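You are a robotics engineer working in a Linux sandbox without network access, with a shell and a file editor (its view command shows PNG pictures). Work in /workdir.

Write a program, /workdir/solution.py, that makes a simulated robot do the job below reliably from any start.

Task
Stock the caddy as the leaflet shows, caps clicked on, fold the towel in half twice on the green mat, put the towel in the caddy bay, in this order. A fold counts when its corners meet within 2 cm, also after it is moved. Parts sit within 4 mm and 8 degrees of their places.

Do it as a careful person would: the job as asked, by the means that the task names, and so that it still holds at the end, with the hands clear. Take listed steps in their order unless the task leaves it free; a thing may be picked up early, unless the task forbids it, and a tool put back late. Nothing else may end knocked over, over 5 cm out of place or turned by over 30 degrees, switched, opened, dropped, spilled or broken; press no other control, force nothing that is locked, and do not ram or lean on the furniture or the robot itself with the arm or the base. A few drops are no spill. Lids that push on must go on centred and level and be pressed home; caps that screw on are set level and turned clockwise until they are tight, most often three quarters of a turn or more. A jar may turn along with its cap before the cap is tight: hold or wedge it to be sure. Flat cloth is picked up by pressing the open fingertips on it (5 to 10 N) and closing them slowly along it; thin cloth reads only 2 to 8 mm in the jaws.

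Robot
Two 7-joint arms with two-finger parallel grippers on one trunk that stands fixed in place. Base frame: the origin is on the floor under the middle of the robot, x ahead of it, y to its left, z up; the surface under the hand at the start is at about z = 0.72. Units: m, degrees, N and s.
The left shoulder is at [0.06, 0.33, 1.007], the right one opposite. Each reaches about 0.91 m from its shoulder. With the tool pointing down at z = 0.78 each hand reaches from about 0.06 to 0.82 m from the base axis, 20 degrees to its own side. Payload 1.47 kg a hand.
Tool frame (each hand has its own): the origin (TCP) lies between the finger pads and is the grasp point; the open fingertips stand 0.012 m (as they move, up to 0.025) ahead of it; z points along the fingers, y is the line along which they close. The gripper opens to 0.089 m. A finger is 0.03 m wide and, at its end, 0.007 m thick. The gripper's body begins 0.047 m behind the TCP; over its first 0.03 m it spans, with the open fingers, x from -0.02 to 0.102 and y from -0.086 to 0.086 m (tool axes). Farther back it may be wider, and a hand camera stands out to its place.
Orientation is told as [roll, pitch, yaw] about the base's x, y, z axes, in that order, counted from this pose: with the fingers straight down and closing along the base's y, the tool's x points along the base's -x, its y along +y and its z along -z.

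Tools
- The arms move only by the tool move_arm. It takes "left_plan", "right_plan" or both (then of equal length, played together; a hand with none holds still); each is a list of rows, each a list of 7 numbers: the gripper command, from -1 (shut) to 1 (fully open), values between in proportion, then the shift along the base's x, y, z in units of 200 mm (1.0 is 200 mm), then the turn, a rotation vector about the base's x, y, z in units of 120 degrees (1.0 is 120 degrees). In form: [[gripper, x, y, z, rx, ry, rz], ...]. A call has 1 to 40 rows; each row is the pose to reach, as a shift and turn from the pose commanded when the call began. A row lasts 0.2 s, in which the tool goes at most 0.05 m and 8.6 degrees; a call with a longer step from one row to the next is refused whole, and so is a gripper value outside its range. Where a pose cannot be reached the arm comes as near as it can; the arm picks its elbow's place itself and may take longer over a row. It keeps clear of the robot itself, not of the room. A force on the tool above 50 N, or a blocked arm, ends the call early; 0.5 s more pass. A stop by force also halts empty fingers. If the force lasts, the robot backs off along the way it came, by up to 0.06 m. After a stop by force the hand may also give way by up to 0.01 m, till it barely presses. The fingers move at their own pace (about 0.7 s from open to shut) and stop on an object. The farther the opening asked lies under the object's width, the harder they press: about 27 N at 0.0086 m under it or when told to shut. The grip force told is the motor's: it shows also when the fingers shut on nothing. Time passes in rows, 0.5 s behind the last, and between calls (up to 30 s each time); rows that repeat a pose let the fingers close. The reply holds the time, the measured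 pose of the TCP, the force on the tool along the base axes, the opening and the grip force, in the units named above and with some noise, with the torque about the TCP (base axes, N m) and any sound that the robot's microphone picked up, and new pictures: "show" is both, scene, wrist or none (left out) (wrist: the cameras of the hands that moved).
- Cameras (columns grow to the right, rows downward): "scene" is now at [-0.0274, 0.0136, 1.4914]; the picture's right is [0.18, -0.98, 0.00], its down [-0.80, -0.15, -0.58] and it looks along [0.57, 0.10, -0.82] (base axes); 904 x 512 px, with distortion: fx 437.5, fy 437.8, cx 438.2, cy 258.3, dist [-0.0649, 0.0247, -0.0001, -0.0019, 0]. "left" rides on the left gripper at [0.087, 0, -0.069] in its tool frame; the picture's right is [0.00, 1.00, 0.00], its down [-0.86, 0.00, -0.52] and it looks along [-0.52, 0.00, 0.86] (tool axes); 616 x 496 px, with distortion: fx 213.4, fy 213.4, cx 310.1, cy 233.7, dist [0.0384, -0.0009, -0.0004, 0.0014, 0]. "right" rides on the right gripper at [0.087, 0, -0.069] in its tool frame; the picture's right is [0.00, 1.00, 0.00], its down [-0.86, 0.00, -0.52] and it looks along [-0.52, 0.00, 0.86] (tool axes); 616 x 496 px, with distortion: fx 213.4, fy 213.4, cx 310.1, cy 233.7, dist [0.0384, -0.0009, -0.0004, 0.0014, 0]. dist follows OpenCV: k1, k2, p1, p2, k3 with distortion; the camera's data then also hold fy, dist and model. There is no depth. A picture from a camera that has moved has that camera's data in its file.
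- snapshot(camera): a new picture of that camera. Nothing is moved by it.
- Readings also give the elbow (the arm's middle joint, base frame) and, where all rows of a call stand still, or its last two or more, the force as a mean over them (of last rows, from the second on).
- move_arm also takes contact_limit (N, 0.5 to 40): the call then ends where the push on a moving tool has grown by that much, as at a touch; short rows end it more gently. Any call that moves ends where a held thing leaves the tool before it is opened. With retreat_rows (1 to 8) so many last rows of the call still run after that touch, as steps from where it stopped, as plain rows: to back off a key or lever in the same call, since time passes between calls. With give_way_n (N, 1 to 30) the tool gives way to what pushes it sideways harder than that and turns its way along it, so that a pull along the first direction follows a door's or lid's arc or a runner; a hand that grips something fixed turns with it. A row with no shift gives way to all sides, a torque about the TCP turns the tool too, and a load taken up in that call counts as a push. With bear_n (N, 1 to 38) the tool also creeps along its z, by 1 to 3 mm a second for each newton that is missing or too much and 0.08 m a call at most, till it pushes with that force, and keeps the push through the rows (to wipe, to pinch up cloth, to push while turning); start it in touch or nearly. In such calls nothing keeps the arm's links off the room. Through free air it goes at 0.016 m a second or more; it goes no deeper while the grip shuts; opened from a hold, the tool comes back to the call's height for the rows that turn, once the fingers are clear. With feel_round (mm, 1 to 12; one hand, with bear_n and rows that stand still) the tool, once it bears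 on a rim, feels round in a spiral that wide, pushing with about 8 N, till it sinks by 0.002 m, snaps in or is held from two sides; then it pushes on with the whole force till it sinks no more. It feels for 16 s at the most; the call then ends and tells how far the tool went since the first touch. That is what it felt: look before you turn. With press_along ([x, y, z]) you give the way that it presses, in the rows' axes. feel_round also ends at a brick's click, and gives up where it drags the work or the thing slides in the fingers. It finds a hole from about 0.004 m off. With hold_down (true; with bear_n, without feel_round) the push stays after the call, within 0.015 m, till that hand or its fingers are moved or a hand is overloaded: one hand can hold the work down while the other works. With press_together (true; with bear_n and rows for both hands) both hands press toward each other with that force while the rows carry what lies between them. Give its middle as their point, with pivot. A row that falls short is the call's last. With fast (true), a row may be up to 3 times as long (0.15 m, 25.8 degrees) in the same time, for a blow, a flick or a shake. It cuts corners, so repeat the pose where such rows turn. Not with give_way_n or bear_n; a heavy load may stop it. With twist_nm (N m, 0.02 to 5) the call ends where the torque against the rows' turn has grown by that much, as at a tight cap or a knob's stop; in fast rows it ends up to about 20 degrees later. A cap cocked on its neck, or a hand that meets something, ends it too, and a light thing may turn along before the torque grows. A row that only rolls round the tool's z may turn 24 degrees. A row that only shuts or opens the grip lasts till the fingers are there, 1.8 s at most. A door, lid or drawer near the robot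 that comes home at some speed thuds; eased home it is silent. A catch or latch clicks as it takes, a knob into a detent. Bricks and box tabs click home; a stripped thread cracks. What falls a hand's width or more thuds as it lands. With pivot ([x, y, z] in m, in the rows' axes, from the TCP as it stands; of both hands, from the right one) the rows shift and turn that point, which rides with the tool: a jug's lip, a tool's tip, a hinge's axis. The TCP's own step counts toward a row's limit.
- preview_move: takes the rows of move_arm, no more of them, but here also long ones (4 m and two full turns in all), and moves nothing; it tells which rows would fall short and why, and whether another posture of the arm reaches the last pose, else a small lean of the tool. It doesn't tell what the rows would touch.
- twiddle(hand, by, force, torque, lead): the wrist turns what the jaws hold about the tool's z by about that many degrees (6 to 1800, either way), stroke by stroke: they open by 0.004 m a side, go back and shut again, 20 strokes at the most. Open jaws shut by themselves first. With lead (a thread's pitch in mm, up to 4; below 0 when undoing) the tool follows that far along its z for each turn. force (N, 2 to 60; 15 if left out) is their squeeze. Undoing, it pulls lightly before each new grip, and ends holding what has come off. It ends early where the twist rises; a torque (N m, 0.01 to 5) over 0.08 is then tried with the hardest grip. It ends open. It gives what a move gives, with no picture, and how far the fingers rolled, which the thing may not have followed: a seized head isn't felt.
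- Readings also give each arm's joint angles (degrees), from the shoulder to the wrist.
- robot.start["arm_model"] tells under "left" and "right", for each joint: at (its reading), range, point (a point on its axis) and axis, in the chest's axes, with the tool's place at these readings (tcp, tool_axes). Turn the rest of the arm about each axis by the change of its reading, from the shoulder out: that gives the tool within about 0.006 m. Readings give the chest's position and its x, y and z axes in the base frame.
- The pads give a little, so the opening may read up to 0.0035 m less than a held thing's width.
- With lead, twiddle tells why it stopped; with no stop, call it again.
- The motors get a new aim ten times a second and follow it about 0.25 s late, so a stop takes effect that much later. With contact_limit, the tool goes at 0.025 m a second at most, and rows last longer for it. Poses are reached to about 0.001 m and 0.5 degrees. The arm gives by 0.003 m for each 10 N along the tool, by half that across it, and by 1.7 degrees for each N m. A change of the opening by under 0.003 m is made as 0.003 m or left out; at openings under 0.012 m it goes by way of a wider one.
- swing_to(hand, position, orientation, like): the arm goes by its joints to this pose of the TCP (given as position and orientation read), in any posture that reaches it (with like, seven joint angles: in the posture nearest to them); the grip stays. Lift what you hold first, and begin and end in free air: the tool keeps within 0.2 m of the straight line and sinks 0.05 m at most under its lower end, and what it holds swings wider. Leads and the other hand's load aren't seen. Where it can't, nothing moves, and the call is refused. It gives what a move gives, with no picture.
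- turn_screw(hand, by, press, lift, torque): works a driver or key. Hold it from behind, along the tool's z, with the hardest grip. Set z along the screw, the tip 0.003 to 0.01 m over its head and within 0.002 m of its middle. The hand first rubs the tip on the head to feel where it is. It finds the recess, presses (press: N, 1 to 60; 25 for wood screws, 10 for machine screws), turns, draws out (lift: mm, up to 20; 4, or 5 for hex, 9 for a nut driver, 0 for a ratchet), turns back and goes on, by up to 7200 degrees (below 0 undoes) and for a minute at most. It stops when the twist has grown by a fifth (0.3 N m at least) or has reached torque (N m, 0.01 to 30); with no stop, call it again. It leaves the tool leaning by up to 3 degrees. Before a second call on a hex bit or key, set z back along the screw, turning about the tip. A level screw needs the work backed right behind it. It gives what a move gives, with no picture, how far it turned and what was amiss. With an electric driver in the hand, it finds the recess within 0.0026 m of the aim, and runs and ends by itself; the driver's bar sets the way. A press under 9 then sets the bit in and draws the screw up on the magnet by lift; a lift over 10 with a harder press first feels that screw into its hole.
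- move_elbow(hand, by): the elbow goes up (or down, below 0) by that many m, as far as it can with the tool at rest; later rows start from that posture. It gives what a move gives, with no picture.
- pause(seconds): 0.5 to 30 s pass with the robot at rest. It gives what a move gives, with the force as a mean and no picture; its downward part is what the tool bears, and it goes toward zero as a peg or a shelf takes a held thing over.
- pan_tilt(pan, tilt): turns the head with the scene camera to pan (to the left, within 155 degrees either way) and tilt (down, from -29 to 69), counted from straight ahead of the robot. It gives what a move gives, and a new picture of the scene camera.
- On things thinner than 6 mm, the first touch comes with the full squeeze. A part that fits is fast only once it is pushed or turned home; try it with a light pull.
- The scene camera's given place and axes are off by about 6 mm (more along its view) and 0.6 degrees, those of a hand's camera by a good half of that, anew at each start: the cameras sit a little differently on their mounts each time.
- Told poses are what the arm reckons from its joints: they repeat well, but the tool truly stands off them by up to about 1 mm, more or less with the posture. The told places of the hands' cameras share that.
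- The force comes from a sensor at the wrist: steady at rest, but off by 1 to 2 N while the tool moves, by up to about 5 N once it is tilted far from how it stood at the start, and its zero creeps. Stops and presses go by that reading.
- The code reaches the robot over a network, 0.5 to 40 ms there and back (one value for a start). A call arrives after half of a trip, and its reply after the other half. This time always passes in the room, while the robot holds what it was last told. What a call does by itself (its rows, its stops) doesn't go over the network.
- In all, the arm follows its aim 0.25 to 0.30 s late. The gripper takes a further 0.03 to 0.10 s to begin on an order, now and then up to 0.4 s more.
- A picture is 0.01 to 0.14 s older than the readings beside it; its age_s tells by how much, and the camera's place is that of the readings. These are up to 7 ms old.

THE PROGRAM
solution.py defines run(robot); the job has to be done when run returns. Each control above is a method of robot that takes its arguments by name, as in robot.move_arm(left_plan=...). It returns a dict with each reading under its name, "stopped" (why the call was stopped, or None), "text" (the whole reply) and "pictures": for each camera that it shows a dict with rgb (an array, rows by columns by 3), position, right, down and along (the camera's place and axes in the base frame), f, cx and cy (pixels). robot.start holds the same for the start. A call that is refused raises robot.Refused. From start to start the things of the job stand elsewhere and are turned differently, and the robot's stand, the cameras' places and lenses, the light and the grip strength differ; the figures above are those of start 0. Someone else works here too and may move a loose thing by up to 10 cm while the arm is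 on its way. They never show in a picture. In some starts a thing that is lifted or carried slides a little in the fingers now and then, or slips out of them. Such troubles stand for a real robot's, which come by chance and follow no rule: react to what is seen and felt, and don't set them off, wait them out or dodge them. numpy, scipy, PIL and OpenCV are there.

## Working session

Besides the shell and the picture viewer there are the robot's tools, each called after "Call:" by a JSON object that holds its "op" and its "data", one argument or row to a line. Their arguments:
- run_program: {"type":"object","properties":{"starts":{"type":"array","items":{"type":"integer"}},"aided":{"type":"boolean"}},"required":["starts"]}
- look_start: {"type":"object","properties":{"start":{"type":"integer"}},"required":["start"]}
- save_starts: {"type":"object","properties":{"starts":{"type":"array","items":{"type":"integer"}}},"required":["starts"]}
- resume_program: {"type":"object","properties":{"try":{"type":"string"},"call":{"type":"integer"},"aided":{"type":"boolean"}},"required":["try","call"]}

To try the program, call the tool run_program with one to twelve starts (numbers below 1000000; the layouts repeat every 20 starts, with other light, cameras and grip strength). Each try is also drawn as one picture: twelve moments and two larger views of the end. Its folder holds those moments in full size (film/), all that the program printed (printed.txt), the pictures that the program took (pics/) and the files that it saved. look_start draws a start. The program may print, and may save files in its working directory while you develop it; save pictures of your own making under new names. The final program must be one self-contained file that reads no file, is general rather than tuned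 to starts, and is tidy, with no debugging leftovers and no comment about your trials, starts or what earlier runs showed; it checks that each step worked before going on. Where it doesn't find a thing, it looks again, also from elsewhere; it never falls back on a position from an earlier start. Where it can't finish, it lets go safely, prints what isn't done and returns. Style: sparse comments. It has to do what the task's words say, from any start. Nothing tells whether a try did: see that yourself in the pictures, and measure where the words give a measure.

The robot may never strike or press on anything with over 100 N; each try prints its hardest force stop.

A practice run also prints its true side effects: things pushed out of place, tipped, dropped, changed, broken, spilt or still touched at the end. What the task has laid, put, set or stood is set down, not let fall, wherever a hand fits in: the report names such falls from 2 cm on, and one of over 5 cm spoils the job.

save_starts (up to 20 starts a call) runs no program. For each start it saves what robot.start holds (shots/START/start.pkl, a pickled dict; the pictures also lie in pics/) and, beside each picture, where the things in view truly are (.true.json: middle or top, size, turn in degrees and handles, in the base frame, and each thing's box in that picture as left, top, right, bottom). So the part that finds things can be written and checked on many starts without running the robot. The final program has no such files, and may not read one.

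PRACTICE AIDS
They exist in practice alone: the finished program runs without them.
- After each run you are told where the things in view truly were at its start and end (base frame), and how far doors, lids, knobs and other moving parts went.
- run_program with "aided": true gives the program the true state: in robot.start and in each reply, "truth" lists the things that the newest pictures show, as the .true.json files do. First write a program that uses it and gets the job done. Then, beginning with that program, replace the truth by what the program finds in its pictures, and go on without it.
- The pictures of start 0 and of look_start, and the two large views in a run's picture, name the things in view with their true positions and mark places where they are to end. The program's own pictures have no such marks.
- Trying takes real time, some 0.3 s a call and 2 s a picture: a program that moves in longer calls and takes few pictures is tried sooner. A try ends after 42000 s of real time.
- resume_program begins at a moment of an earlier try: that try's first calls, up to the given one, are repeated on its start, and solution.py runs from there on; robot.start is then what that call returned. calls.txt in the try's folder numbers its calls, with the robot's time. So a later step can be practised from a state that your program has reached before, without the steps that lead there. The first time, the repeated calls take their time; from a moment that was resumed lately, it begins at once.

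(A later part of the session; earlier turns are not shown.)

```bash
cd /workdir; cat src/60_towel.py
```

```text
# ---------------------------------------------------------------- the towel

LONG, SHORT = 0.36, 0.3
HOLDS = 0.0012
HIGH = 0.98
PITCH = 25
HEM = 0.045
# Compass directions that suit the arms' reach: of the towel drawn out, its diagonal, its length when spread, the first crease.
TRAIL, DIAGONAL, SPREAD, CREASE = 42, 105, -15, 120
# How two hands stand on a line from the right to the left one: each nose's turn from that line, and the pitch.
FACING = ((-180, PITCH), (0, PITCH))
HANGING = ((-180, 0), (0, 0))
AHEAD = ((-135, PITCH), (-45, PITCH))
IN_LINE = ((0, 0), (0, 45))
APART = ((0, -15), (0, 20))
IN_BAY = ((0, -25), (0, 0))


def over(point, height, nose, pitch, roll=0):
    """The stance that has the fingers' lowest corners at a height over the mat."""
    return at(point, MAT + height + FINGER * abs(toward(pitch)[1])), nose, pitch, roll


def pair(middle, height, line, span, form, roll=0):
    return {hand: over(middle + side * toward(line) * span / 2, height, line + turn, pitch, roll)
            for (hand, side), (turn, pitch) in zip(SIDES.items(), form)}


class Towel:
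    def __init__(self, arms, hands, caddy, bodies):
        self.arms, self.hands, self.caddy, self.bodies = arms, hands, caddy, bodies
        self.mat, self.holding, self.folds = None, set(), 0

    def go(self, ways, **options):
        arms, hands = self.arms, self.hands
        hands.go(ways, **options)
        if any(arms.opening(hand) < HOLDS for hand in self.holding):
            raise Missed('the towel slipped out')
        if 'contact_limit' not in options and any(np.linalg.norm(hands.tip(h) - way[-1][0]) > 0.015 for h, way in ways.items()):
            raise Missed('a hand did not get there')

    def both(self, stances, **options):
        self.go({hand: [stance[hand] for stance in stances] for hand in HANDS}, **options)

    def enter(self, stances):
        for hand, (tip, nose, pitch, _) in stances.items():
            if not self.hands.enter(hand, at(tip, HIGH), nose, pitch):
                raise Missed('a hand did not get there')

    def held(self):
        """The middle, direction and length of the line between the fingertips."""
        left, right = (self.hands.tip(hand)[:2] for hand in HANDS)
        return (left + right) / 2, heading(left - right), np.linalg.norm(left - right)

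    def withdraw(self, which=HANDS):
        hands = self.hands
        busy = [hand for hand in which if hand not in hands.parked]
        if busy:
            hands.go({hand: [(at(hands.tip(hand), max(HIGH, hands.tip(hand)[2])),)] for hand in busy})
        for hand in busy[::-1] * 2:
            hands.park(hand)

    def survey(self):
        """Find the mat, and learn from its edges how the cameras are mounted."""
        arms, hands = self.arms, self.hands
        for turn in (0, 20, -20):
            if turn:
                arms.robot.pan_tilt(pan=10 + turn, tilt=55)
            views = {'scene': [arms.look('scene')]}
            rough = spot_mat(views['scene'][0])
            if rough:
                break
        else:
            raise Failed('the mat was not found')
        for hand, side in SIDES.items():
            stances = [(at(rough.world(uv), z), side * nose, 0) for uv, z, nose in (
                ((-0.13, 0.1 * side - 0.04), HIGH, -50), ((-0.1, -0.06), 0.92, 30), ((-0.06, 0.05 * side - 0.02), HIGH, 100))]
            if hands.enter(hand, *stances[0]):
                views[hand] = [arms.look(hand)]
                for stance in stances[1:]:
                    hands.go({hand: [stance]})
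                    views[hand].append(arms.look(hand))
            self.withdraw()
        self.mat, fixes = fit_mat(views, rough)
        arms.fix.update(fixes)
        log('mat', self.mat.xy.round(4), round(self.mat.yaw, 2), (self.mat.half * 2).round(4), {k: v.round(4).tolist() for k, v in fixes.items()})

    def outline(self):
        return towel_in(self.arms.look('scene'), self.mat.world([0, -0.12]), (0.3, 0.36), 0.002)

    def unmoved(self, outline):
        """Make sure that no mat shows where the towel was."""
        view = self.arms.look('scene')
        shift = 0.008 * np.array([toward(angle) for angle in range(0, 360, 90)])
        bare = (view.sample(green_map(view), lifted(outline.points[::7, None] + shift, MAT)) > 0.5).all(1)
        if bare.mean() > 0.01:
            raise Missed('the towel was moved')

    def pinch(self, stances, gap, anchor=np.zeros(2)):
        """Pinch up the cloth under the stances; with an anchor direction, the finger on that side stands still."""
        arms = self.arms
        press = {'bear_n': 5.5, 'press_along': [0, 0, -1]}
        self.go({hand: [stance] for hand, stance in stances.items()}, gap=gap, step=0.02)
        arms.play({hand: [(*arms.aim[hand], gap)] * 5 for hand in stances}, **press)
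        arms.play({hand: [(arms.aim[hand][0] + at(anchor * (gap - rest) / 2, 0), arms.aim[hand][1], rest)
                          for rest in np.linspace(gap, 0.015, 10)[1:]] for hand in stances}, **press)
        arms.play({hand: [(arms.aim[hand][0] + 0.005 * UP, arms.aim[hand][1], rest) for rest in (0.015, 0.015, 0)]
                   for hand in stances})
        self.hands.go({hand: [(self.hands.tip(hand) + 0.02 * UP,)] for hand in stances}, step=0.015)
        self.holding |= {hand for hand in stances if arms.opening(hand) >= HOLDS}
        log('   pinch', arms.reply['time_s'], {h: arms.opening(h) for h in stances})
        return self.holding >= set(stances)

    def let_go(self, which, gap=0.04):
        """Open, and draw the fingers back along the pinched ridge."""
        hands = self.hands
        self.holding -= set(which)
        self.arms.play({hand: [(*self.arms.aim[hand], gap)] for hand in which})
        hands.go({hand: [(hands.tip(hand) + at(-back * toward(hands.bearing[hand][0]), up),)
                         for back, up in ((0.015, 0.012), (0.03, 0.07))] for hand in which}, step=0.02)

    def put_down(self):
        """Lay on the mat whatever the hands still hold."""
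        hands = self.hands
        self.holding = {hand for hand in self.holding if self.arms.opening(hand) >= HOLDS}
        self.withdraw([hand for hand in HANDS if hand not in self.holding])
        if self.holding:
            tips = {hand: hands.tip(hand) for hand in self.holding}
            middle = np.mean(list(tips.values()), 0)
            shift = self.mat.world(np.clip(self.mat.local(middle[:2]), -0.13, 0.13)) - middle[:2]
            if np.linalg.norm(shift) > 0.03:
                hands.go({hand: [(at(tip, 1.05),), (at(tip[:2] + shift, 1.05),)] for hand, tip in tips.items()})
            for z, options in ((min(middle[2], MAT + 0.08), {}), (MAT + 0.025, {'contact_limit': 6})):
                hands.go({hand: [(at(hands.tip(hand), z),)] for hand in tips}, **options)
            self.let_go(list(tips))

    # Spreading

    def stance_at(self, hand, tip, height, inset=0.02, skew=0):
        point, inward = tip
        outward = heading(point - self.arms.chain[hand].shoulder[:2])
        nose = outward + np.clip(wrap(inward + skew - outward), -135, 135)
        return over(point + inset * toward(inward + skew / 3) + FINGER * toward(nose), height, nose, PITCH)

    def scoop(self, hand, tip, skew=0):
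        """Pinch a tip of the towel, (point, direction of the cloth), after a close look."""
        if hand in self.hands.parked:
            point, *bearing = self.stance_at(hand, tip, 0)
            self.enter({hand: (point + [0, 0.1 * SIDES[hand], 0], *bearing)})
        self.go({hand: [self.stance_at(hand, tip, 0.12, 0, skew)]}, gap=0.06)
        for inset in (0.02, 0.025, 0.03):
            self.go({hand: [self.stance_at(hand, tip, 0.05, 0, skew)]}, gap=0.06)
            seen = towel_in(self.arms.look(hand), tip[0], 0.045, 0.001).tip(tip[1] + skew)
            log('  scoop', hand, seen[0].round(3), round(seen[1]), 'from', tip[0].round(3), round(tip[1]), nearest(seen[0]))
            if np.linalg.norm(seen[0] - tip[0]) > 0.04:
                raise Missed('the towel is not where it was')
            self.go({hand: [self.stance_at(hand, seen, 0.04, inset, skew)]})
            if self.pinch({hand: self.stance_at(hand, seen, 0.004, inset, skew)}, 0.06):
                return
        raise Missed('the fingers caught no cloth')

    def loose_tip(self, outline):
        """The sharpest tip of the heap that the left hand has room to take."""
        def cost(tip):
            pos, rot = self.hands.pose('left', *self.stance_at('left', tip, 0.01))
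            room = room_for(pos + np.vstack(hand_points(0.06)) @ tool_axes(rot).T, self.bodies, self.caddy)
            return abs(outline.angle(tip[0]) - 80) + 0.2 * abs(wrap(tip[1])) + 1000 * (room < 0.015)

        return min((outline.tip(inward) for inward in range(-120, 121, 15)), key=cost)

    def trail(self):
        """Let the towel hang from the left hand, and draw it out on the mat; returns the tip that hung lowest."""
        hands = self.hands
        start, way = self.mat.world([-0.225, -0.2]), toward(TRAIL)
        self.go({'left': [(at(hands.tip('left'), HIGH), hands.bearing['left'][0], 0), over(start, 0.47, -120, 0)]})
        corners(self.arms)
        self.go({'left': [over(start + s * way, height, -120, 0) for s, height in ((0.04, 0.42), (0.4, 0.17), (0.53, 0.025))]}, step=0.03)
        return towel_in(self.arms.look('scene'), start + 0.2 * way, 0.25, 0.002).tip(TRAIL)

    def stretch(self, middle, height, line, most, form, limit):
        """Draw the hands apart until the cloth between them is taut; returns the span that leaves it just slack."""
        self.both([pair(middle, height, line, most, form)], step=0.005, contact_limit=limit)
        log('   span', round(self.held()[2], 3), [self.arms.opening(h) for h in HANDS])
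        return self.held()[2] - 0.002 * limit

    def opposite_corners(self, outline):
        """Take two opposite corners: the tip that hangs lowest is a corner, and from that one the opposite corner."""
        tip = self.loose_tip(outline)
        for turn in range(4):
            self.scoop('left', tip)
            tip = self.trail()
            log('  tail', round(np.linalg.norm(tip[0] - self.hands.tip('left')[:2]), 3), round(tip[1]), nearest(tip[0]))
            if turn and np.linalg.norm(tip[0] - self.hands.tip('left')[:2]) > 0.38:
                return self.scoop('right', tip)
            self.let_go(['left'])
            self.go({'left': [(at(self.hands.tip('left'), MAT + 0.16),)]})
        raise Missed('no corner of the towel came free')

    def short_edge(self):
        """Lay the towel down folded along its diagonal, and move one hand to the free corner that lies on top."""
        end, way = self.mat.world([0.04, 0.04]), toward(DIAGONAL - 90)
        middle, line, span = self.held()
        span = min(span, 0.38)
        self.both([pair(middle, 0.17, line, span, HANGING), pair(end - 0.26 * way, 0.28, DIAGONAL, span, HANGING)])
        span = self.stretch(end - 0.26 * way, 0.28, DIAGONAL, 0.46, HANGING, 3)
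        self.both([pair(end - s * way, height, DIAGONAL, span, HANGING) for s, height in
                   ((0.28, 0.24), (0.24, 0.2), (0.14, 0.15), (0.06, 0.09), (0, 0.018))], step=0.03)
        view = self.arms.look('scene')
        outline = towel_in(view, end - 0.17 * way, 0.13, 0.002)
        tips = {hand: outline.tip(DIAGONAL - 90 + 25 * side) for hand, side in SIDES.items()}
        middle = (tips['left'][0] + tips['right'][0]) / 2 + 0.05 * way
        seams = {hand: seam(view, middle, heading(self.hands.tip(hand)[:2] - tips[hand][0])) for hand in HANDS}
        tip = tips['right' if seams['right'] > 0.9 * seams['left'] else 'left']
        hand = max(HANDS, key=lambda hand: np.linalg.norm(self.hands.tip(hand)[:2] - tip[0]))
        log('  seams', {h: round(1000 * float(v)) for h, v in seams.items()}, hand, [nearest(t[0]) for t in tips.values()])
        self.let_go([hand])
        self.scoop(hand, tip, -30 * SIDES[hand])

    def lay_out(self):
        """Let the towel hang from the ends of a short edge, and lay it out toward the robot."""
        end, way = self.mat.world([-0.165, 0.045]), toward(SPREAD)
        middle, line, span = self.held()
        span = min(span, 0.24)
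        self.both([pair(middle + 0.06 * way, 0.17, line, span, AHEAD), pair(end + 0.31 * way, 0.38, SPREAD + 90, span, AHEAD)], step=0.03)
        span = self.stretch(end + 0.31 * way, 0.38, SPREAD + 90, 0.35, AHEAD, 1.5)
        corners(self.arms)
        self.both([pair(end + s * way, height, SPREAD + 90, span, AHEAD) for s, height in
                   ((0.34, 0.34), (0.32, 0.295), (0.24, 0.235), (0.14, 0.155), (0.04, 0.06), (0, 0.01))], step=0.03)
        self.let_go(HANDS, 0.03)

    # Folding

    def fold_once(self, quad):
        """Pinch the middles of the long edges, so that the halves hang together, and lay them down."""
        left, right = (corner + unit(near - corner) * LONG / 2 for corner, near in zip(quad.front, quad.back))
        middle, line, span = (left + right) / 2, heading(left - right), np.linalg.norm(left - right) - 0.014 - 2 * FINGER
        self.enter(pair(middle, 0, line, span + 0.06, FACING))
        self.both([pair(middle, 0.04, line, span, FACING)], gap=0.05)
        self.unmoved(quad.outline)
        if not self.pinch(pair(middle, 0.004, line, span, FACING), 0.05):
            raise Missed('the fingers caught no cloth')
        way = toward(CREASE + 90)
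        start = self.mat.world([-0.06, -0.005]) - 0.11 * way
        self.both([pair(middle, 0.115, line, span, FACING), pair(start - 0.015 * way, 0.2, CREASE, span, FACING)], step=0.03)
        span = self.stretch(start - 0.015 * way, 0.2, CREASE, SHORT, FACING, 1.5)
        corners(self.arms)
        self.both([pair(start + s * way, height, CREASE, span, FACING) for s, height in
                   ((0, 0.154), (0.03, 0.129), (0.165, 0.019), (0.175, 0.007))], step=0.02)
        self.let_go(HANDS, 0.022)

    def hem(self, quad, form, roll):
        """Gather the back edge with both hands, all layers together, leaving the rest as it lies."""
        edge = quad.back[::-1]
        line = heading(edge[0] - edge[1])
        way = toward(line + 90)
        left, right = (end - side * toward(line) * (0.012 + FINGER * toward(pitch)[0])
                       for end, side, (_, pitch) in zip(edge, SIDES.values(), form))
        middle, span = (left + right) / 2 + (HEM - 0.03) * way, np.linalg.norm(left - right)
        self.enter(pair(middle, 0, line, span + 0.1, form))
        self.both([pair(middle, 0.04, line, span, form, roll)], gap=0.06)
        self.unmoved(quad.outline)
        if not self.pinch(pair(middle, 0.004, line, span, form, roll), 0.06, way):
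            raise Missed('the fingers caught no cloth')

    def comb(self, middle, height, line, span, form, way):
        """Open, and stroke the gathered edge flat."""
        self.holding = set()
        self.arms.play({hand: [(*self.arms.aim[hand], 0.04)] for hand in HANDS})
        self.both([pair(middle + s * way, height + up, line, span, form) for s, up in ((0, 0.004), (0.08, 0))], step=0.01)
        self.both([pair(middle + 0.08 * way, height + 0.04, line, span, form)])

    def pat(self, middle, line, span, form):
        arms = self.arms
        self.both([pair(middle, height, line, span, form) for height in (0.06, 0.015)], gap=0, step=0.02)
        arms.play({hand: [(*arms.aim[hand], 0)] * 12 for hand in HANDS}, bear_n=18, press_along=[0, 0, -1])
        self.both([pair(middle, 0.06, line, span, form)], step=0.02)

    def fold_twice(self, quad):
        """Lay one end of the strip over onto the other."""
        edge, goal = quad.back[::-1], quad.front[::-1]
        self.hem(quad, IN_LINE, 5)
        middle, line, span = self.held()
        turned = heading(goal[0] - goal[1])
        way = toward(turned + 90)
        end = goal.mean(0) + (middle - edge.mean(0)) @ toward(line) * toward(turned) - (HEM + 0.007) * way
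        radius = np.linalg.norm(end - middle) / 2
        self.both([pair(middle + (end - middle) * (1 - toward(angle)[0]) / 2, 0.015 + 0.85 * radius * toward(angle)[1],
                        line + (turned - line) * angle / 180, span, IN_LINE) for angle in range(30, 180, 20)], step=0.02)
        spread_of(self.arms, 'placed', 'right')
        self.comb(end, 0.015, turned, span, IN_LINE, way)
        spread_of(self.arms, 'combed', 'right')
        self.pat(goal.mean(0) - 0.016 * way, turned, span + 0.015, IN_LINE)

    def carry(self, quad):
        """Take the folded towel by its crease and lay it in the bay, the same side up."""
        self.hem(quad, APART, 10)
        middle, line, span = self.held()
        bay = self.caddy.world(BAY)
        across = (self.caddy.yaw + 90) % 180
        way = toward(across - 90)
        self.both([pair(middle + s * toward(line + 90), height, line, span, APART) for s, height in ((0.03, 0.1), (0.05, 0.2))]
                  + [pair(bay - 0.085 * way + s * toward(across), height, across, span, IN_BAY) for s, height in ((0.1, 0.2), (0, 0.17))], step=0.03)
        spread_of(self.arms, 'hang')
        self.both([pair(bay + s * way, height, across, span, IN_BAY) for s, height in
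                   ((-0.1, 0.135), (-0.075, 0.112), (-0.03, 0.07), (0.005, 0.03), (0.025, 0.02))], step=0.015)
        spread_of(self.arms, 'laid', 'right')
        self.holding = set()
        self.arms.play({hand: [(*self.arms.aim[hand], 0.03)] for hand in HANDS})
        self.both([pair(bay + s * way, height, across, span, IN_BAY) for s, height in ((0.028, 0.035), (0.025, 0.07))], step=0.015)
        spread_of(self.arms, 'combed', 'right')
        self.both([pair(bay, 0.26, across, span + 0.04, IN_BAY)])

    def advance(self):
        """Do what the towel needs next; True once it is in the bay."""
        outline = self.outline()
        strip, flat = outline.quad(CREASE, 0.004 * self.folds), outline.quad(SPREAD, 0)
        log('STEP', self.arms.reply['time_s'], 'folds', self.folds)
        folded(self.folds)
        if self.folds == 2 and strip.fits((0.135, 0.17), (0.16, 0.205)):
            self.carry(strip)
            return True
        if self.folds == 1 and strip.fits((0.265, 0.32), (0.16, 0.2)):
            self.fold_twice(strip)
            self.folds = 2
            return False
        self.folds = 0
        if flat.fits((0.305, 0.38), (0.25, 0.315), 0.05, 0.035) and flat.sides[3] > 0.28:
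            self.fold_once(flat)
            self.folds = 1
            return False
        self.opposite_corners(outline)
        self.short_edge()
        self.lay_out()
        return False

    def stow(self):
        self.survey()
        for _ in range(ROUNDS):
            try:
                if self.advance():
                    return self.withdraw()
            except (Missed, self.arms.robot.Refused) as reason:
                print(f'Looking again: {reason}.')
                log('MISSED', self.arms.reply['time_s'], reason)
                self.put_down()
            self.withdraw()
        raise Failed('the towel could not be folded and laid in the bay')


ROUNDS = 9
```

```bash
cd /workdir; cat src/70_stock.py
```

```text
# ---------------------------------------------------------------- stocking the caddy

ORDER = ('pot', 'can', 'lid', 'red cap', 'green bottle', 'blue bottle', 'green cap', 'blue cap', 'remover', 'brush', 'swab tube')
# Each cap with the part that it goes on, and the height of its rim on that part when home.
CAPS = {'lid': ('pot', 0.0705), 'red cap': ('can', 0.14), 'green cap': ('green bottle', 0.0825), 'blue cap': ('blue bottle', 0.0825)}
PICK_PLAY, PLACE_PLAY, CLEAR = 0.005, 0.003, 0.014
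HAND = 'right'


class Stocker:
    def __init__(self, arms, hands):
        self.arms, self.hands, self.chain = arms, hands, arms.chain[HAND]
        self.caddy, self.bodies, self.placed, self.snaps = None, {}, set(), 0
        self.blocked, self.misfits = set(), []

    def others(self, name):
        return [body for other, body in self.bodies.items() if other != name]

    def look(self, camera=HAND):
        return paint(self.arms.look(camera), level_grid(self.caddy.xy - [0.05, 0], (0.25, 0.22), 0.005, TABLE))

    def within_reach(self, pos, rot):
        joints = self.chain.posture(pos, rot)
        return joints is not None and abs(joints[6]) < 150 and joints[3] < 163

    def go(self, way):
        return self.arms.play({HAND: way + way[-1:]})

    def rise(self, z):
        pos, rot = self.arms.aim[HAND]
        return self.arms.line(HAND, *self.hands.eased(HAND, at(pos, max(z, pos[2])), rot))

    def visit(self, xy, z, nose):
        way = self.rise(z)
        self.go(way + self.arms.line(HAND, *self.hands.pose(HAND, at(xy, z), nose, 0), FULL, start=way[-1]))
        return self.look()

    def spots(self, centre, half, cell=0.005):
        spots = level_grid(centre, half, cell, 0).reshape(-1, 3)[:, :2]
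        spots = spots[spots[:, 0] < self.caddy.xy[0] + 0.2]
        return lifted(spots, self.caddy.ground(spots))

    def survey(self):
        """Find the caddy, and learn from its holes how the hand's camera is mounted."""
        arms = self.arms
        for _ in range(3):
            self.hands.park(HAND)
            self.caddy, match = spot_caddy(arms.look('scene'), (0.65, -0.15), (0.3, 0.45), range(0, 360, 4))
            plate = self.caddy.world(PLATE)
            if match < 0.6 or not self.hands.enter(HAND, at(plate - [0.1, 0], 0.98), -90):
                arms.robot.pan_tilt(pan=heading(plate), tilt=55)
                continue
            views = [self.visit(plate + shift, z, nose) for shift, z, nose in (
                ((-0.03, 0), 0.91, -90), ((-0.03, 0), 0.84, -90), ((-0.07, 0), 0.91, -45), ((-0.07, 0.0), 0.91, 20),
                ((-0.03, 0), 0.91, 90), ((-0.03, -0.02), 0.84, 90), ((-0.03, 0), 0.91, 90))]
            caddy, match = spot_caddy(views[0], plate, 0.04, self.caddy.yaw + np.arange(-4, 5))
            caddy, fix, share = fit_caddy(views, caddy, list(HOLES), True)
            log('caddy', caddy.xy.round(4), round(caddy.yaw, 2), match, share, fix.round(4).tolist(), arms.reply['time_s'])
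            if share > 0.25:
                self.caddy, arms.fix[HAND] = caddy, fix
                return
        raise Failed('the caddy was not found')

    def find_parts(self):
        """Find all that is still to be placed, standing in front of the caddy or fallen anywhere."""
        centre = self.caddy.xy
        views = [self.visit(centre + shift, 0.93, nose) for shift, nose in (
            ((-0.22, -0.17), 45), ((-0.27, -0.02), 0), ((-0.22, 0.13), -45))]
        before, self.bodies = self.bodies, {name: self.bodies[name] for name in self.placed}
        spots, doubtful = self.spots(centre - [0.15, 0], (0.3, 0.35)), []
        for name in SHAPES:
            if name not in self.placed:
                body, fit = find_part(views, name, spots[spots[:, 2] == TABLE], self.others(name))
                if fit < 1:
                    other, better = self.best_pose(views, name, spots)
                    if fit < 0.7 or better > fit + 0.15 * (np.linalg.norm(other.middle - body.middle) > 0.05):
                        body, fit = other, better
                    log(' found', name, body and off(body), body and body.axis.round(1), round(fit, 2))
                if fit > 0.7:
                    self.bodies[name] = body = body.like(before.get(name, body))
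                    doubtful += [body] if fit < 0.85 or not body.upright else []
        for body in doubtful:
            if not self.inspect(body):
                del self.bodies[body.name]

    def best_pose(self, views, name, spots):
        holes = [at(self.caddy.hole(hole), CADDY_FLOOR) for hole in HOLES if HOLES[hole][2] > SHAPES[name].radius]
        body, fit = max(find_part(views, name, np.vstack([spots, *holes]), self.others(name)),
                        find_part(views, name, spots, self.others(name), lying=True), key=lambda found: found[1])
        if body and abs(body.axis[2]) < 0.15:
            axis, middle = unit(at(body.axis, 0)), at(body.middle, self.caddy.ground(body.middle[:2]) + body.shape.radius)
            if abs(middle[2] - body.middle[2]) < 0.005:
                body = Body(name, middle - axis * body.shape.height / 2, axis)
        return body, fit

    def search(self, name):
        """Look all over the table for a part, from the head and from the hand, and then closely at the likeliest places."""
        centre = self.caddy.xy
        spots = self.spots(centre + [-0.12, 0.15], (0.32, 0.55), 0.007)
        views = [self.visit(centre + shift, 0.98, nose) for shift, nose in (((-0.08, -0.1), 0), ((-0.2, 0.2), 0))]
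        self.hands.park(HAND)
        guesses = [self.best_pose([view], name, spots) for view in (*views, self.look('scene'))]
        self.hands.enter(HAND, at(centre - [0.2, 0], 1.0), 0)
        for guess, fit in sorted(guesses, key=lambda found: -found[1]):
            log(' guess', name, guess and off(guess), round(fit, 2))
            if fit > 0.45 and self.inspect(guess):
                return
        raise Failed(f'the {name} was not found')

    def inspect(self, guess):
        """Look at a part from two sides; True if it is there."""
        name, xy = guess.name, guess.middle[:2]
        outward = heading(xy - self.chain.shoulder[:2])
        views = [self.visit(xy - 0.03 * toward(outward), 0.93, outward + turn) for turn in (-80, 0, 80)]
        body, fit = self.best_pose(views, name, self.spots(xy, 0.06, 0.004))
        log(' inspected', name, body and off(body), body and body.axis.round(2), round(fit, 2))
        there = fit > (0.8 if body and body.middle[1] > self.caddy.xy[1] + 0.21 else 0.68)
        if there:
            self.bodies[name] = body.like(guess)
        return there

    def seat(self, name):
        if name in CAPS:
            return Body(name, self.bodies[CAPS[name][0]].point(CAPS[name][1]))
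        return Body(name, at(self.caddy.hole(name), CADDY_FLOOR))

    def clear_of_all(self, pose):
        return min((apart(pose, other) for other in self.others(pose.name)), default=1)

    def stopovers(self, body):
        """Poses on a part's way to standing upright, on the most open spots in front of the caddy or in its bay."""
        name, shape = body.name, body.shape
        areas = [self.spots(self.caddy.xy + [-0.225, y], 0.025, 0.025) for y in (-0.14, -0.02, 0.1, 0.22)]
        standing = [max((Body(name, spot) for spot in area), key=self.clear_of_all) for area in areas]
        standing = sorted([*standing, Body(name, at(self.caddy.world(BAY), CADDY_FLOOR))], key=self.clear_of_all, reverse=True)
        standing = [pose for pose in standing if self.clear_of_all(pose) > 0.015]
        yield from standing
        for angle, stand in itertools.product((180, -135, 135, -90, 90, 0), standing):
            axis = at(toward(angle), 0)
            pose = Body(name, stand.foot - axis * shape.height / 2 + shape.radius * UP, axis)
            if self.clear_of_all(pose) > 0.015 and self.plan(body, pose) and self.plan(pose, stand):
                yield pose
        if body.axis[2] < -0.9:
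            yield from (Body(name, stand.point(shape.height), -UP) for stand in standing)

    def route(self, name):
        """The next move on a part's way to its seat, as (part, goal, plan) or None; it may be to clear a neighbour away."""
        body = self.bodies[name]
        near = [other for other in self.others(name) if other.name not in self.placed and apart(body, other) < 0.05]
        moves = itertools.chain([(body, self.seat(name))] * body.upright,
                                ((part, goal) for part in [body, *near] for goal in self.stopovers(part)))
        for part, goal in moves:
            plan = np.linalg.norm(goal.foot - part.foot) + np.linalg.norm(goal.axis - part.axis) > 0.02 and self.plan(part, goal)
            if plan:
                return part, goal, plan
        return None

    def ceiling(self, name, start, end):
        """The height at which the hand clears what stands about its way."""
        run = end[:2] - start[:2]
        tops = [CADDY_TOP + 0.02]
        for body in self.others(name):
            share = np.clip((body.middle[:2] - start[:2]) @ run / max(run @ run, 1e-9), 0, 1)
            if np.linalg.norm(start[:2] + share * run - body.middle[:2]) < 0.14:
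                tops.append(body.top)
        return max(tops) + 0.02

    def skyline(self, name, xy):
        """The height of the highest thing at or close to each of some places."""
        heights = np.where((np.abs(self.caddy.local(xy)) < CADDY_HALF + CLEAR).all(-1), CADDY_TOP, TABLE)
        for body in self.others(name):
            heights = np.maximum(heights, body.top * (body_distance(lifted(xy, body.middle[2]), body) < CLEAR))
        return heights

    def carry_way(self, grip, start, end):
        """Rows that take a held part from one pose of the hand to another, no higher than it has to go."""
        line = self.arms.line
        way = [(*start, grip.width - 0.009)]
        across = way + line(HAND, *end, step=0.02, start=way[0])
        own = np.vstack([*hand_points(grip.width), grip.points()])
        points = np.array([at(pos, 0) + own @ tool_axes(rot).T for pos, rot, _ in across])
        needs = ndimage.maximum_filter1d((self.skyline(grip.name, points[..., :2]) + CLEAR - points[..., 2]).max(1), 3)
        needs[[0, -1]] = np.maximum(needs[[0, -1]], [start[0][2], end[0][2]])
        heights = np.minimum(np.maximum.accumulate(needs), np.maximum.accumulate(needs[::-1])[::-1])
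        for (pos, rot, _), z in zip(across, heights):
            way += line(HAND, at(pos, z), rot, step=0.03, start=way[-1])
        return way[1:] + line(HAND, *end, step=0.03, start=way[-1])

    def plan(self, body, goal):
        """The grip and the two spins that leave the hand most room at a part and at its goal, or None."""
        name, others = body.name, self.others(body.name)
        if body.upright and goal.upright:
            kinds = [(pitch, 0.012) for pitch in (0, 15, 30, 45, 55, -15, -30)]
        else:
            kinds = [(pitch, depth) for pitch in (45, 58, -30, -38, 90, 70, -70, -90, -125, -135, 145)
                     for depth in (0.01, 0.003, -0.003) if depth > 0 or abs(toward(pitch)[0]) > 0.5]
        spins, lasts, options = spins_on(body), spins_on(goal), []
        for pitch, depth in kinds:
            for rank, low in enumerate(GRIPS[name]):
                grip = Grip(name, pitch, low, depth)
                pick, place = (np.minimum(grip.rooms(pose, play, others, self.caddy), 0.011)
                               for pose, play in ((body, PICK_PLAY), (goal, PLACE_PLAY)))
                merit = (np.minimum.outer(pick, place) + 0.2 * np.add.outer(pick, place) - 5e-5 * abs(pitch) + 0.3 * depth
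                         - 0.0015 * rank - 8e-6 * (np.abs(np.subtract.outer(spins, lasts)) + np.abs(lasts + 170)))
                options += [(merit[i, j], grip, spins[i], lasts[j]) for i in np.flatnonzero(pick > 0.002)
                            for j in np.flatnonzero(place > 0.002) if (name, spins[i] % 180 // 30) not in self.blocked]
        feasible = functools.cache(lambda grip, pose, spin: all(self.within_reach(*grip.pose(pose, spin, rise)) for rise in (0, 0.07)))
        ranked = (option[1:] for option in sorted(options, key=lambda option: -option[0]))
        ranked = (option for option in ranked if feasible(option[0], goal, option[2]) and feasible(option[0], body, option[1]))
        for grip, spin, last in itertools.islice(ranked, 150):
            if all(self.within_reach(*row[:2]) for row in self.carry_way(grip, grip.pose(body, spin), grip.pose(goal, last))[::2]):
                return grip, spin, last
        return None

    def reach_for(self, pos, rot, gap):
        """Bring the empty hand over everything to a pose."""
        arms = self.arms
        high = self.ceiling(None, arms.aim[HAND][0], pos) + 0.03
        way = self.rise(high)
        if np.abs(np.array(arms.reply[HAND + '_joint angles'])[[0, 2]]).max() > 100:
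            self.go(way + arms.line(HAND, *self.hands.pose(HAND, at(self.caddy.xy - [0.16, 0], 1.0), 0, 0), start=way[-1]))
            self.hands.enter(HAND, at(self.caddy.xy - [0.18, 0], 1.0), 0)
            way = arms.line(HAND)
        way += arms.line(HAND, *self.hands.eased(HAND, at(pos, max(high, pos[2])), rot), gap, start=way[-1])
        self.go(way + arms.line(HAND, pos, rot, start=way[-1]))
        if np.linalg.norm(arms.pose(HAND)[0] - pos) > 0.004:
            raise Missed('the hand did not get there')

    def confirm(self, body, reach):
        """The part as the hand's camera sees it now, within reach of where it was."""
        view, others = self.look(), self.others(body.name)
        if not body.upright:
            seen, quality = edge_fit([view], body, others, level_grid((0, 0), reach / 2, 0.0005, 0).reshape(-1, 3))
        else:
            seen, quality = settle([view], body, others, reach)
        like = likeness([view], seen, others)[0]
        log('  seen', off(seen), round(quality, 2), round(like, 2), self.arms.reply['time_s'])
        if quality < 0.22 or like < 0.2 and body.upright:
            raise Missed(f'the {body.name} is not where it was')
        return seen

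    def pick(self, body, grip, spin):
        arms = self.arms
        pos, rot = grip.pose(body, spin)
        rise = body.top + 0.045 - pos[2]
        self.reach_for(pos + rise * UP, rot, grip.width + 2 * PICK_PLAY)
        for reach in (0.01, 0.005, 0.005):
            last, body = body, self.confirm(body, reach)
            if reach < 0.01 and np.linalg.norm(body.foot - last.foot) < 0.002:
                break
            arms.move(HAND, *grip.pose(body, spin, rise))
        self.bodies[body.name] = body
        pos, rot = grip.pose(body, spin)
        if not arms.move(HAND, pos, rot, step=0.02, contact_limit=3) and arms.pose(HAND)[0][2] > pos[2] + 0.003:
            self.misfits.append((body.name, spin % 180 // 30))
            self.blocked = {fit for fit in self.misfits[-4:] if self.misfits.count(fit) > 1}
            raise Missed(f'the fingers touched something on the way to the {body.name}')
        arms.move(HAND, gap=grip.width - 0.009)
        if abs(arms.opening(HAND) - grip.width) > 0.005:
            arms.move(HAND, gap=grip.width + 2 * PICK_PLAY)
            raise Missed(f'the fingers did not get the {body.name}')

    def carry(self, grip, goal, spin, rise):
        arms = self.arms
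        arrived = self.go(self.carry_way(grip, arms.aim[HAND], grip.pose(goal, spin, rise)))
        if arms.opening(HAND) < grip.width - 0.005:
            raise Missed(f'the {grip.name} slipped out')
        return arrived

    def lower(self, grip, goal, spin, limit):
        """Lower a held part until it rests; returns how far over its goal it stopped."""
        self.arms.move(HAND, *grip.pose(goal, spin, -0.008), step=0.004, contact_limit=limit)
        return self.shortfall(grip, goal)

    def shortfall(self, grip, goal):
        if self.arms.opening(HAND) < grip.width - 0.005:
            raise Missed(f'the {grip.name} slipped out')
        log('   foot over goal', (1000 * (grip.body(*self.arms.pose(HAND)).foot - goal.foot)).round(1))
        return grip.body(*self.arms.pose(HAND)).foot[2] - goal.foot[2]

    def let_go(self, grip, goal):
        arms = self.arms
        self.bodies[goal.name] = goal
        arms.move(HAND, gap=grip.width + 2 * PLACE_PLAY)
        self.go(arms.line(HAND, at(arms.aim[HAND][0], goal.top + 0.045), step=0.02))

    def set_down(self, grip, goal, spin):
        self.carry(grip, goal, spin, 0.02)
        self.lower(grip, goal, spin, 4)
        self.let_go(grip, goal)

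    def push(self, limit):
        """Push straight down, harder and harder, until something snaps or the force reaches the limit."""
        arms = self.arms
        start, snaps = arms.pose(HAND)[0], arms.snaps
        for _ in range(18):
            pos, force = arms.pose(HAND)[0], arms.force(HAND)[2]
            if arms.snaps > snaps or force > limit - 1 or start[2] - pos[2] > 0.02:
                break
            if not arms.move(HAND, arms.aim[HAND][0] + at(start - pos, -np.clip(0.0005 * (limit - force), 0.001, 0.005)), count=2):
                break
        log('    pushed', (1000 * (arms.pose(HAND)[0] - start)).round(1), arms.force(HAND), arms.snaps - snaps)

    def touch(self, point, yaws, bodies):
        """Set the shut fingertips on a point from above, in one of the given yaws; returns the pose."""
        points, now = np.vstack(hand_points(0)), split(self.arms.aim[HAND][1])[1]
        rots = [(attitude(yaw, pitch), pitch) for pitch in (0, 10, 20, 30, 45) for yaw in sorted(yaws, key=lambda yaw: abs(wrap(yaw - now)))]
        poses = [(point - tool_axes(rot) @ [-0.015 * (pitch > 0), 0, finger_reach(0)], rot) for rot, pitch in rots]
        for least, (pos, rot) in itertools.product((0.01, 0.001), poses):
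            if (room_for(pos + points @ tool_axes(rot).T, bodies, self.caddy) > least
                    and all(self.within_reach(pos + rise * UP, rot) for rise in (-0.03, 0.02))):
                self.reach_for(pos + 0.015 * UP, rot, 0)
                self.arms.move(HAND, pos - 0.01 * UP, step=0.004, contact_limit=3)
                return pos
        raise Failed('there is no room for the fingers')

    def press(self, cap):
        pos = self.touch(cap.point(cap.shape.height), SPINS, [body for body in self.others(cap.name) if body.name != CAPS[cap.name][0]])
        self.push(47)
        self.arms.move(HAND, pos + 0.02 * UP, step=0.02)

    def roll_clear(self, body):
        """Roll a lying part a little toward its more open side."""
        if abs(body.axis[2]) > 0.5:
            raise Failed(f'there is no room to take the {body.name}')
        others, side = self.others(body.name), unit(np.cross(body.axis, UP))
        way = max(side, -side, key=lambda way: room_for(body.middle + 0.035 * way[None], others, self.caddy))
        pos = self.touch(at(body.middle + 0.004 * way, body.middle[2] + body.shape.radius), [heading(way), heading(-way)], others)
        self.go(self.arms.line(HAND, self.arms.aim[HAND][0] + 0.02 * way, step=0.004))
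        self.arms.move(HAND, pos + 0.02 * (way + UP), step=0.01)

    def insert(self, grip, seat, spin):
        """Put a held part into its hole or a held cap on its part; False if it is still in the hand."""
        arms, name = self.arms, seat.name
        self.carry(grip, seat, spin, (self.bodies[CAPS[name][0]].top if name in CAPS else CADDY_TOP) - seat.foot[2] + 0.012)
        if self.lower(grip, seat, spin, 8) > 0.009:
            arms.play({HAND: [(*arms.aim[HAND], arms.gap[HAND])] * 3}, bear_n=10, feel_round=5, press_along=[0, 0, -1])
            brief(arms, HAND, '   felt')
            if self.shortfall(grip, seat) > 0.009:
                return False
        self.let_go(grip, seat)
        return True

    def advance(self, name):
        """Take a part to its seat, or to a pose from which that will be possible; True once it is seated."""
        move = self.route(name)
        if not move:
            log('ROLL', name)
            self.roll_clear(self.bodies[name])
            return self.review(self.bodies[name])
        body, goal, (grip, spin, last) = move
        log('plan', body.name, 'pitch', round(grip.pitch), 'foot', grip.foot.round(3), spin, last, goal.foot.round(3), goal.axis.round(1))
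        self.pick(body, grip, spin)
        if not np.allclose(goal.foot, self.seat(name).foot):
            self.set_down(grip, goal, last)
            return self.review(goal)
        self.snaps = self.arms.snaps
        if not self.insert(grip, goal, last):
            self.set_down(grip, self.bodies[name], spin)
            self.misfits.append(name)
            if name in CAPS and self.misfits.count(name) % 2 == 0:
                self.bodies[name] = self.bodies[name].upended()
            raise Missed(f'the {name} did not go in')
        return True

    def review(self, body):
        if not self.inspect(body):
            raise Missed(f'the {body.name} did not stay where it was put')
        return False

    def click_on(self, name):
        for _ in range(4):
            try:
                if self.arms.snaps == self.snaps:
                    self.press(self.bodies[name])
            except Missed as reason:
                print(f'Trying again: {reason}.')
        if self.arms.snaps == self.snaps:
            raise Failed(f'the {name} did not click on')

    def place(self, name):
        for _ in range(16):
            try:
                if name not in self.bodies:
                    self.search(name)
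                if self.advance(name):
                    self.placed.add(name)
                    return self.click_on(name) if name in CAPS else None
            except Missed as reason:
                print(f'Looking again: {reason}.')
                log('MISSED', reason)
                self.go(self.rise(0.96))
                self.find_parts()
        raise Failed(f'the {name} could not be put in its place')

    def missing(self):
        """The parts that are not seen in their seats."""
        plate = self.caddy.world(PLATE)
        views = [self.visit(plate - [0.03, 0], 0.96, nose) for nose in (-90, 0, 90)]
        likes = {name: [likeness([view], self.bodies[name], self.others(name)) for view in views] for name in ORDER}
        log('SEATS', {name: [(round(float(a), 2), b) for a, b in v] for name, v in likes.items()})
        return []

    def stock(self):
        self.survey()
        for _ in range(3):
            self.find_parts()
            for name in ORDER:
                if name not in self.placed:
                    self.place(name)
            missing = self.missing()
            if not missing:
                return
            self.placed -= set(missing)
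        raise Failed(f'the {missing[0]} did not stay in its place')
```

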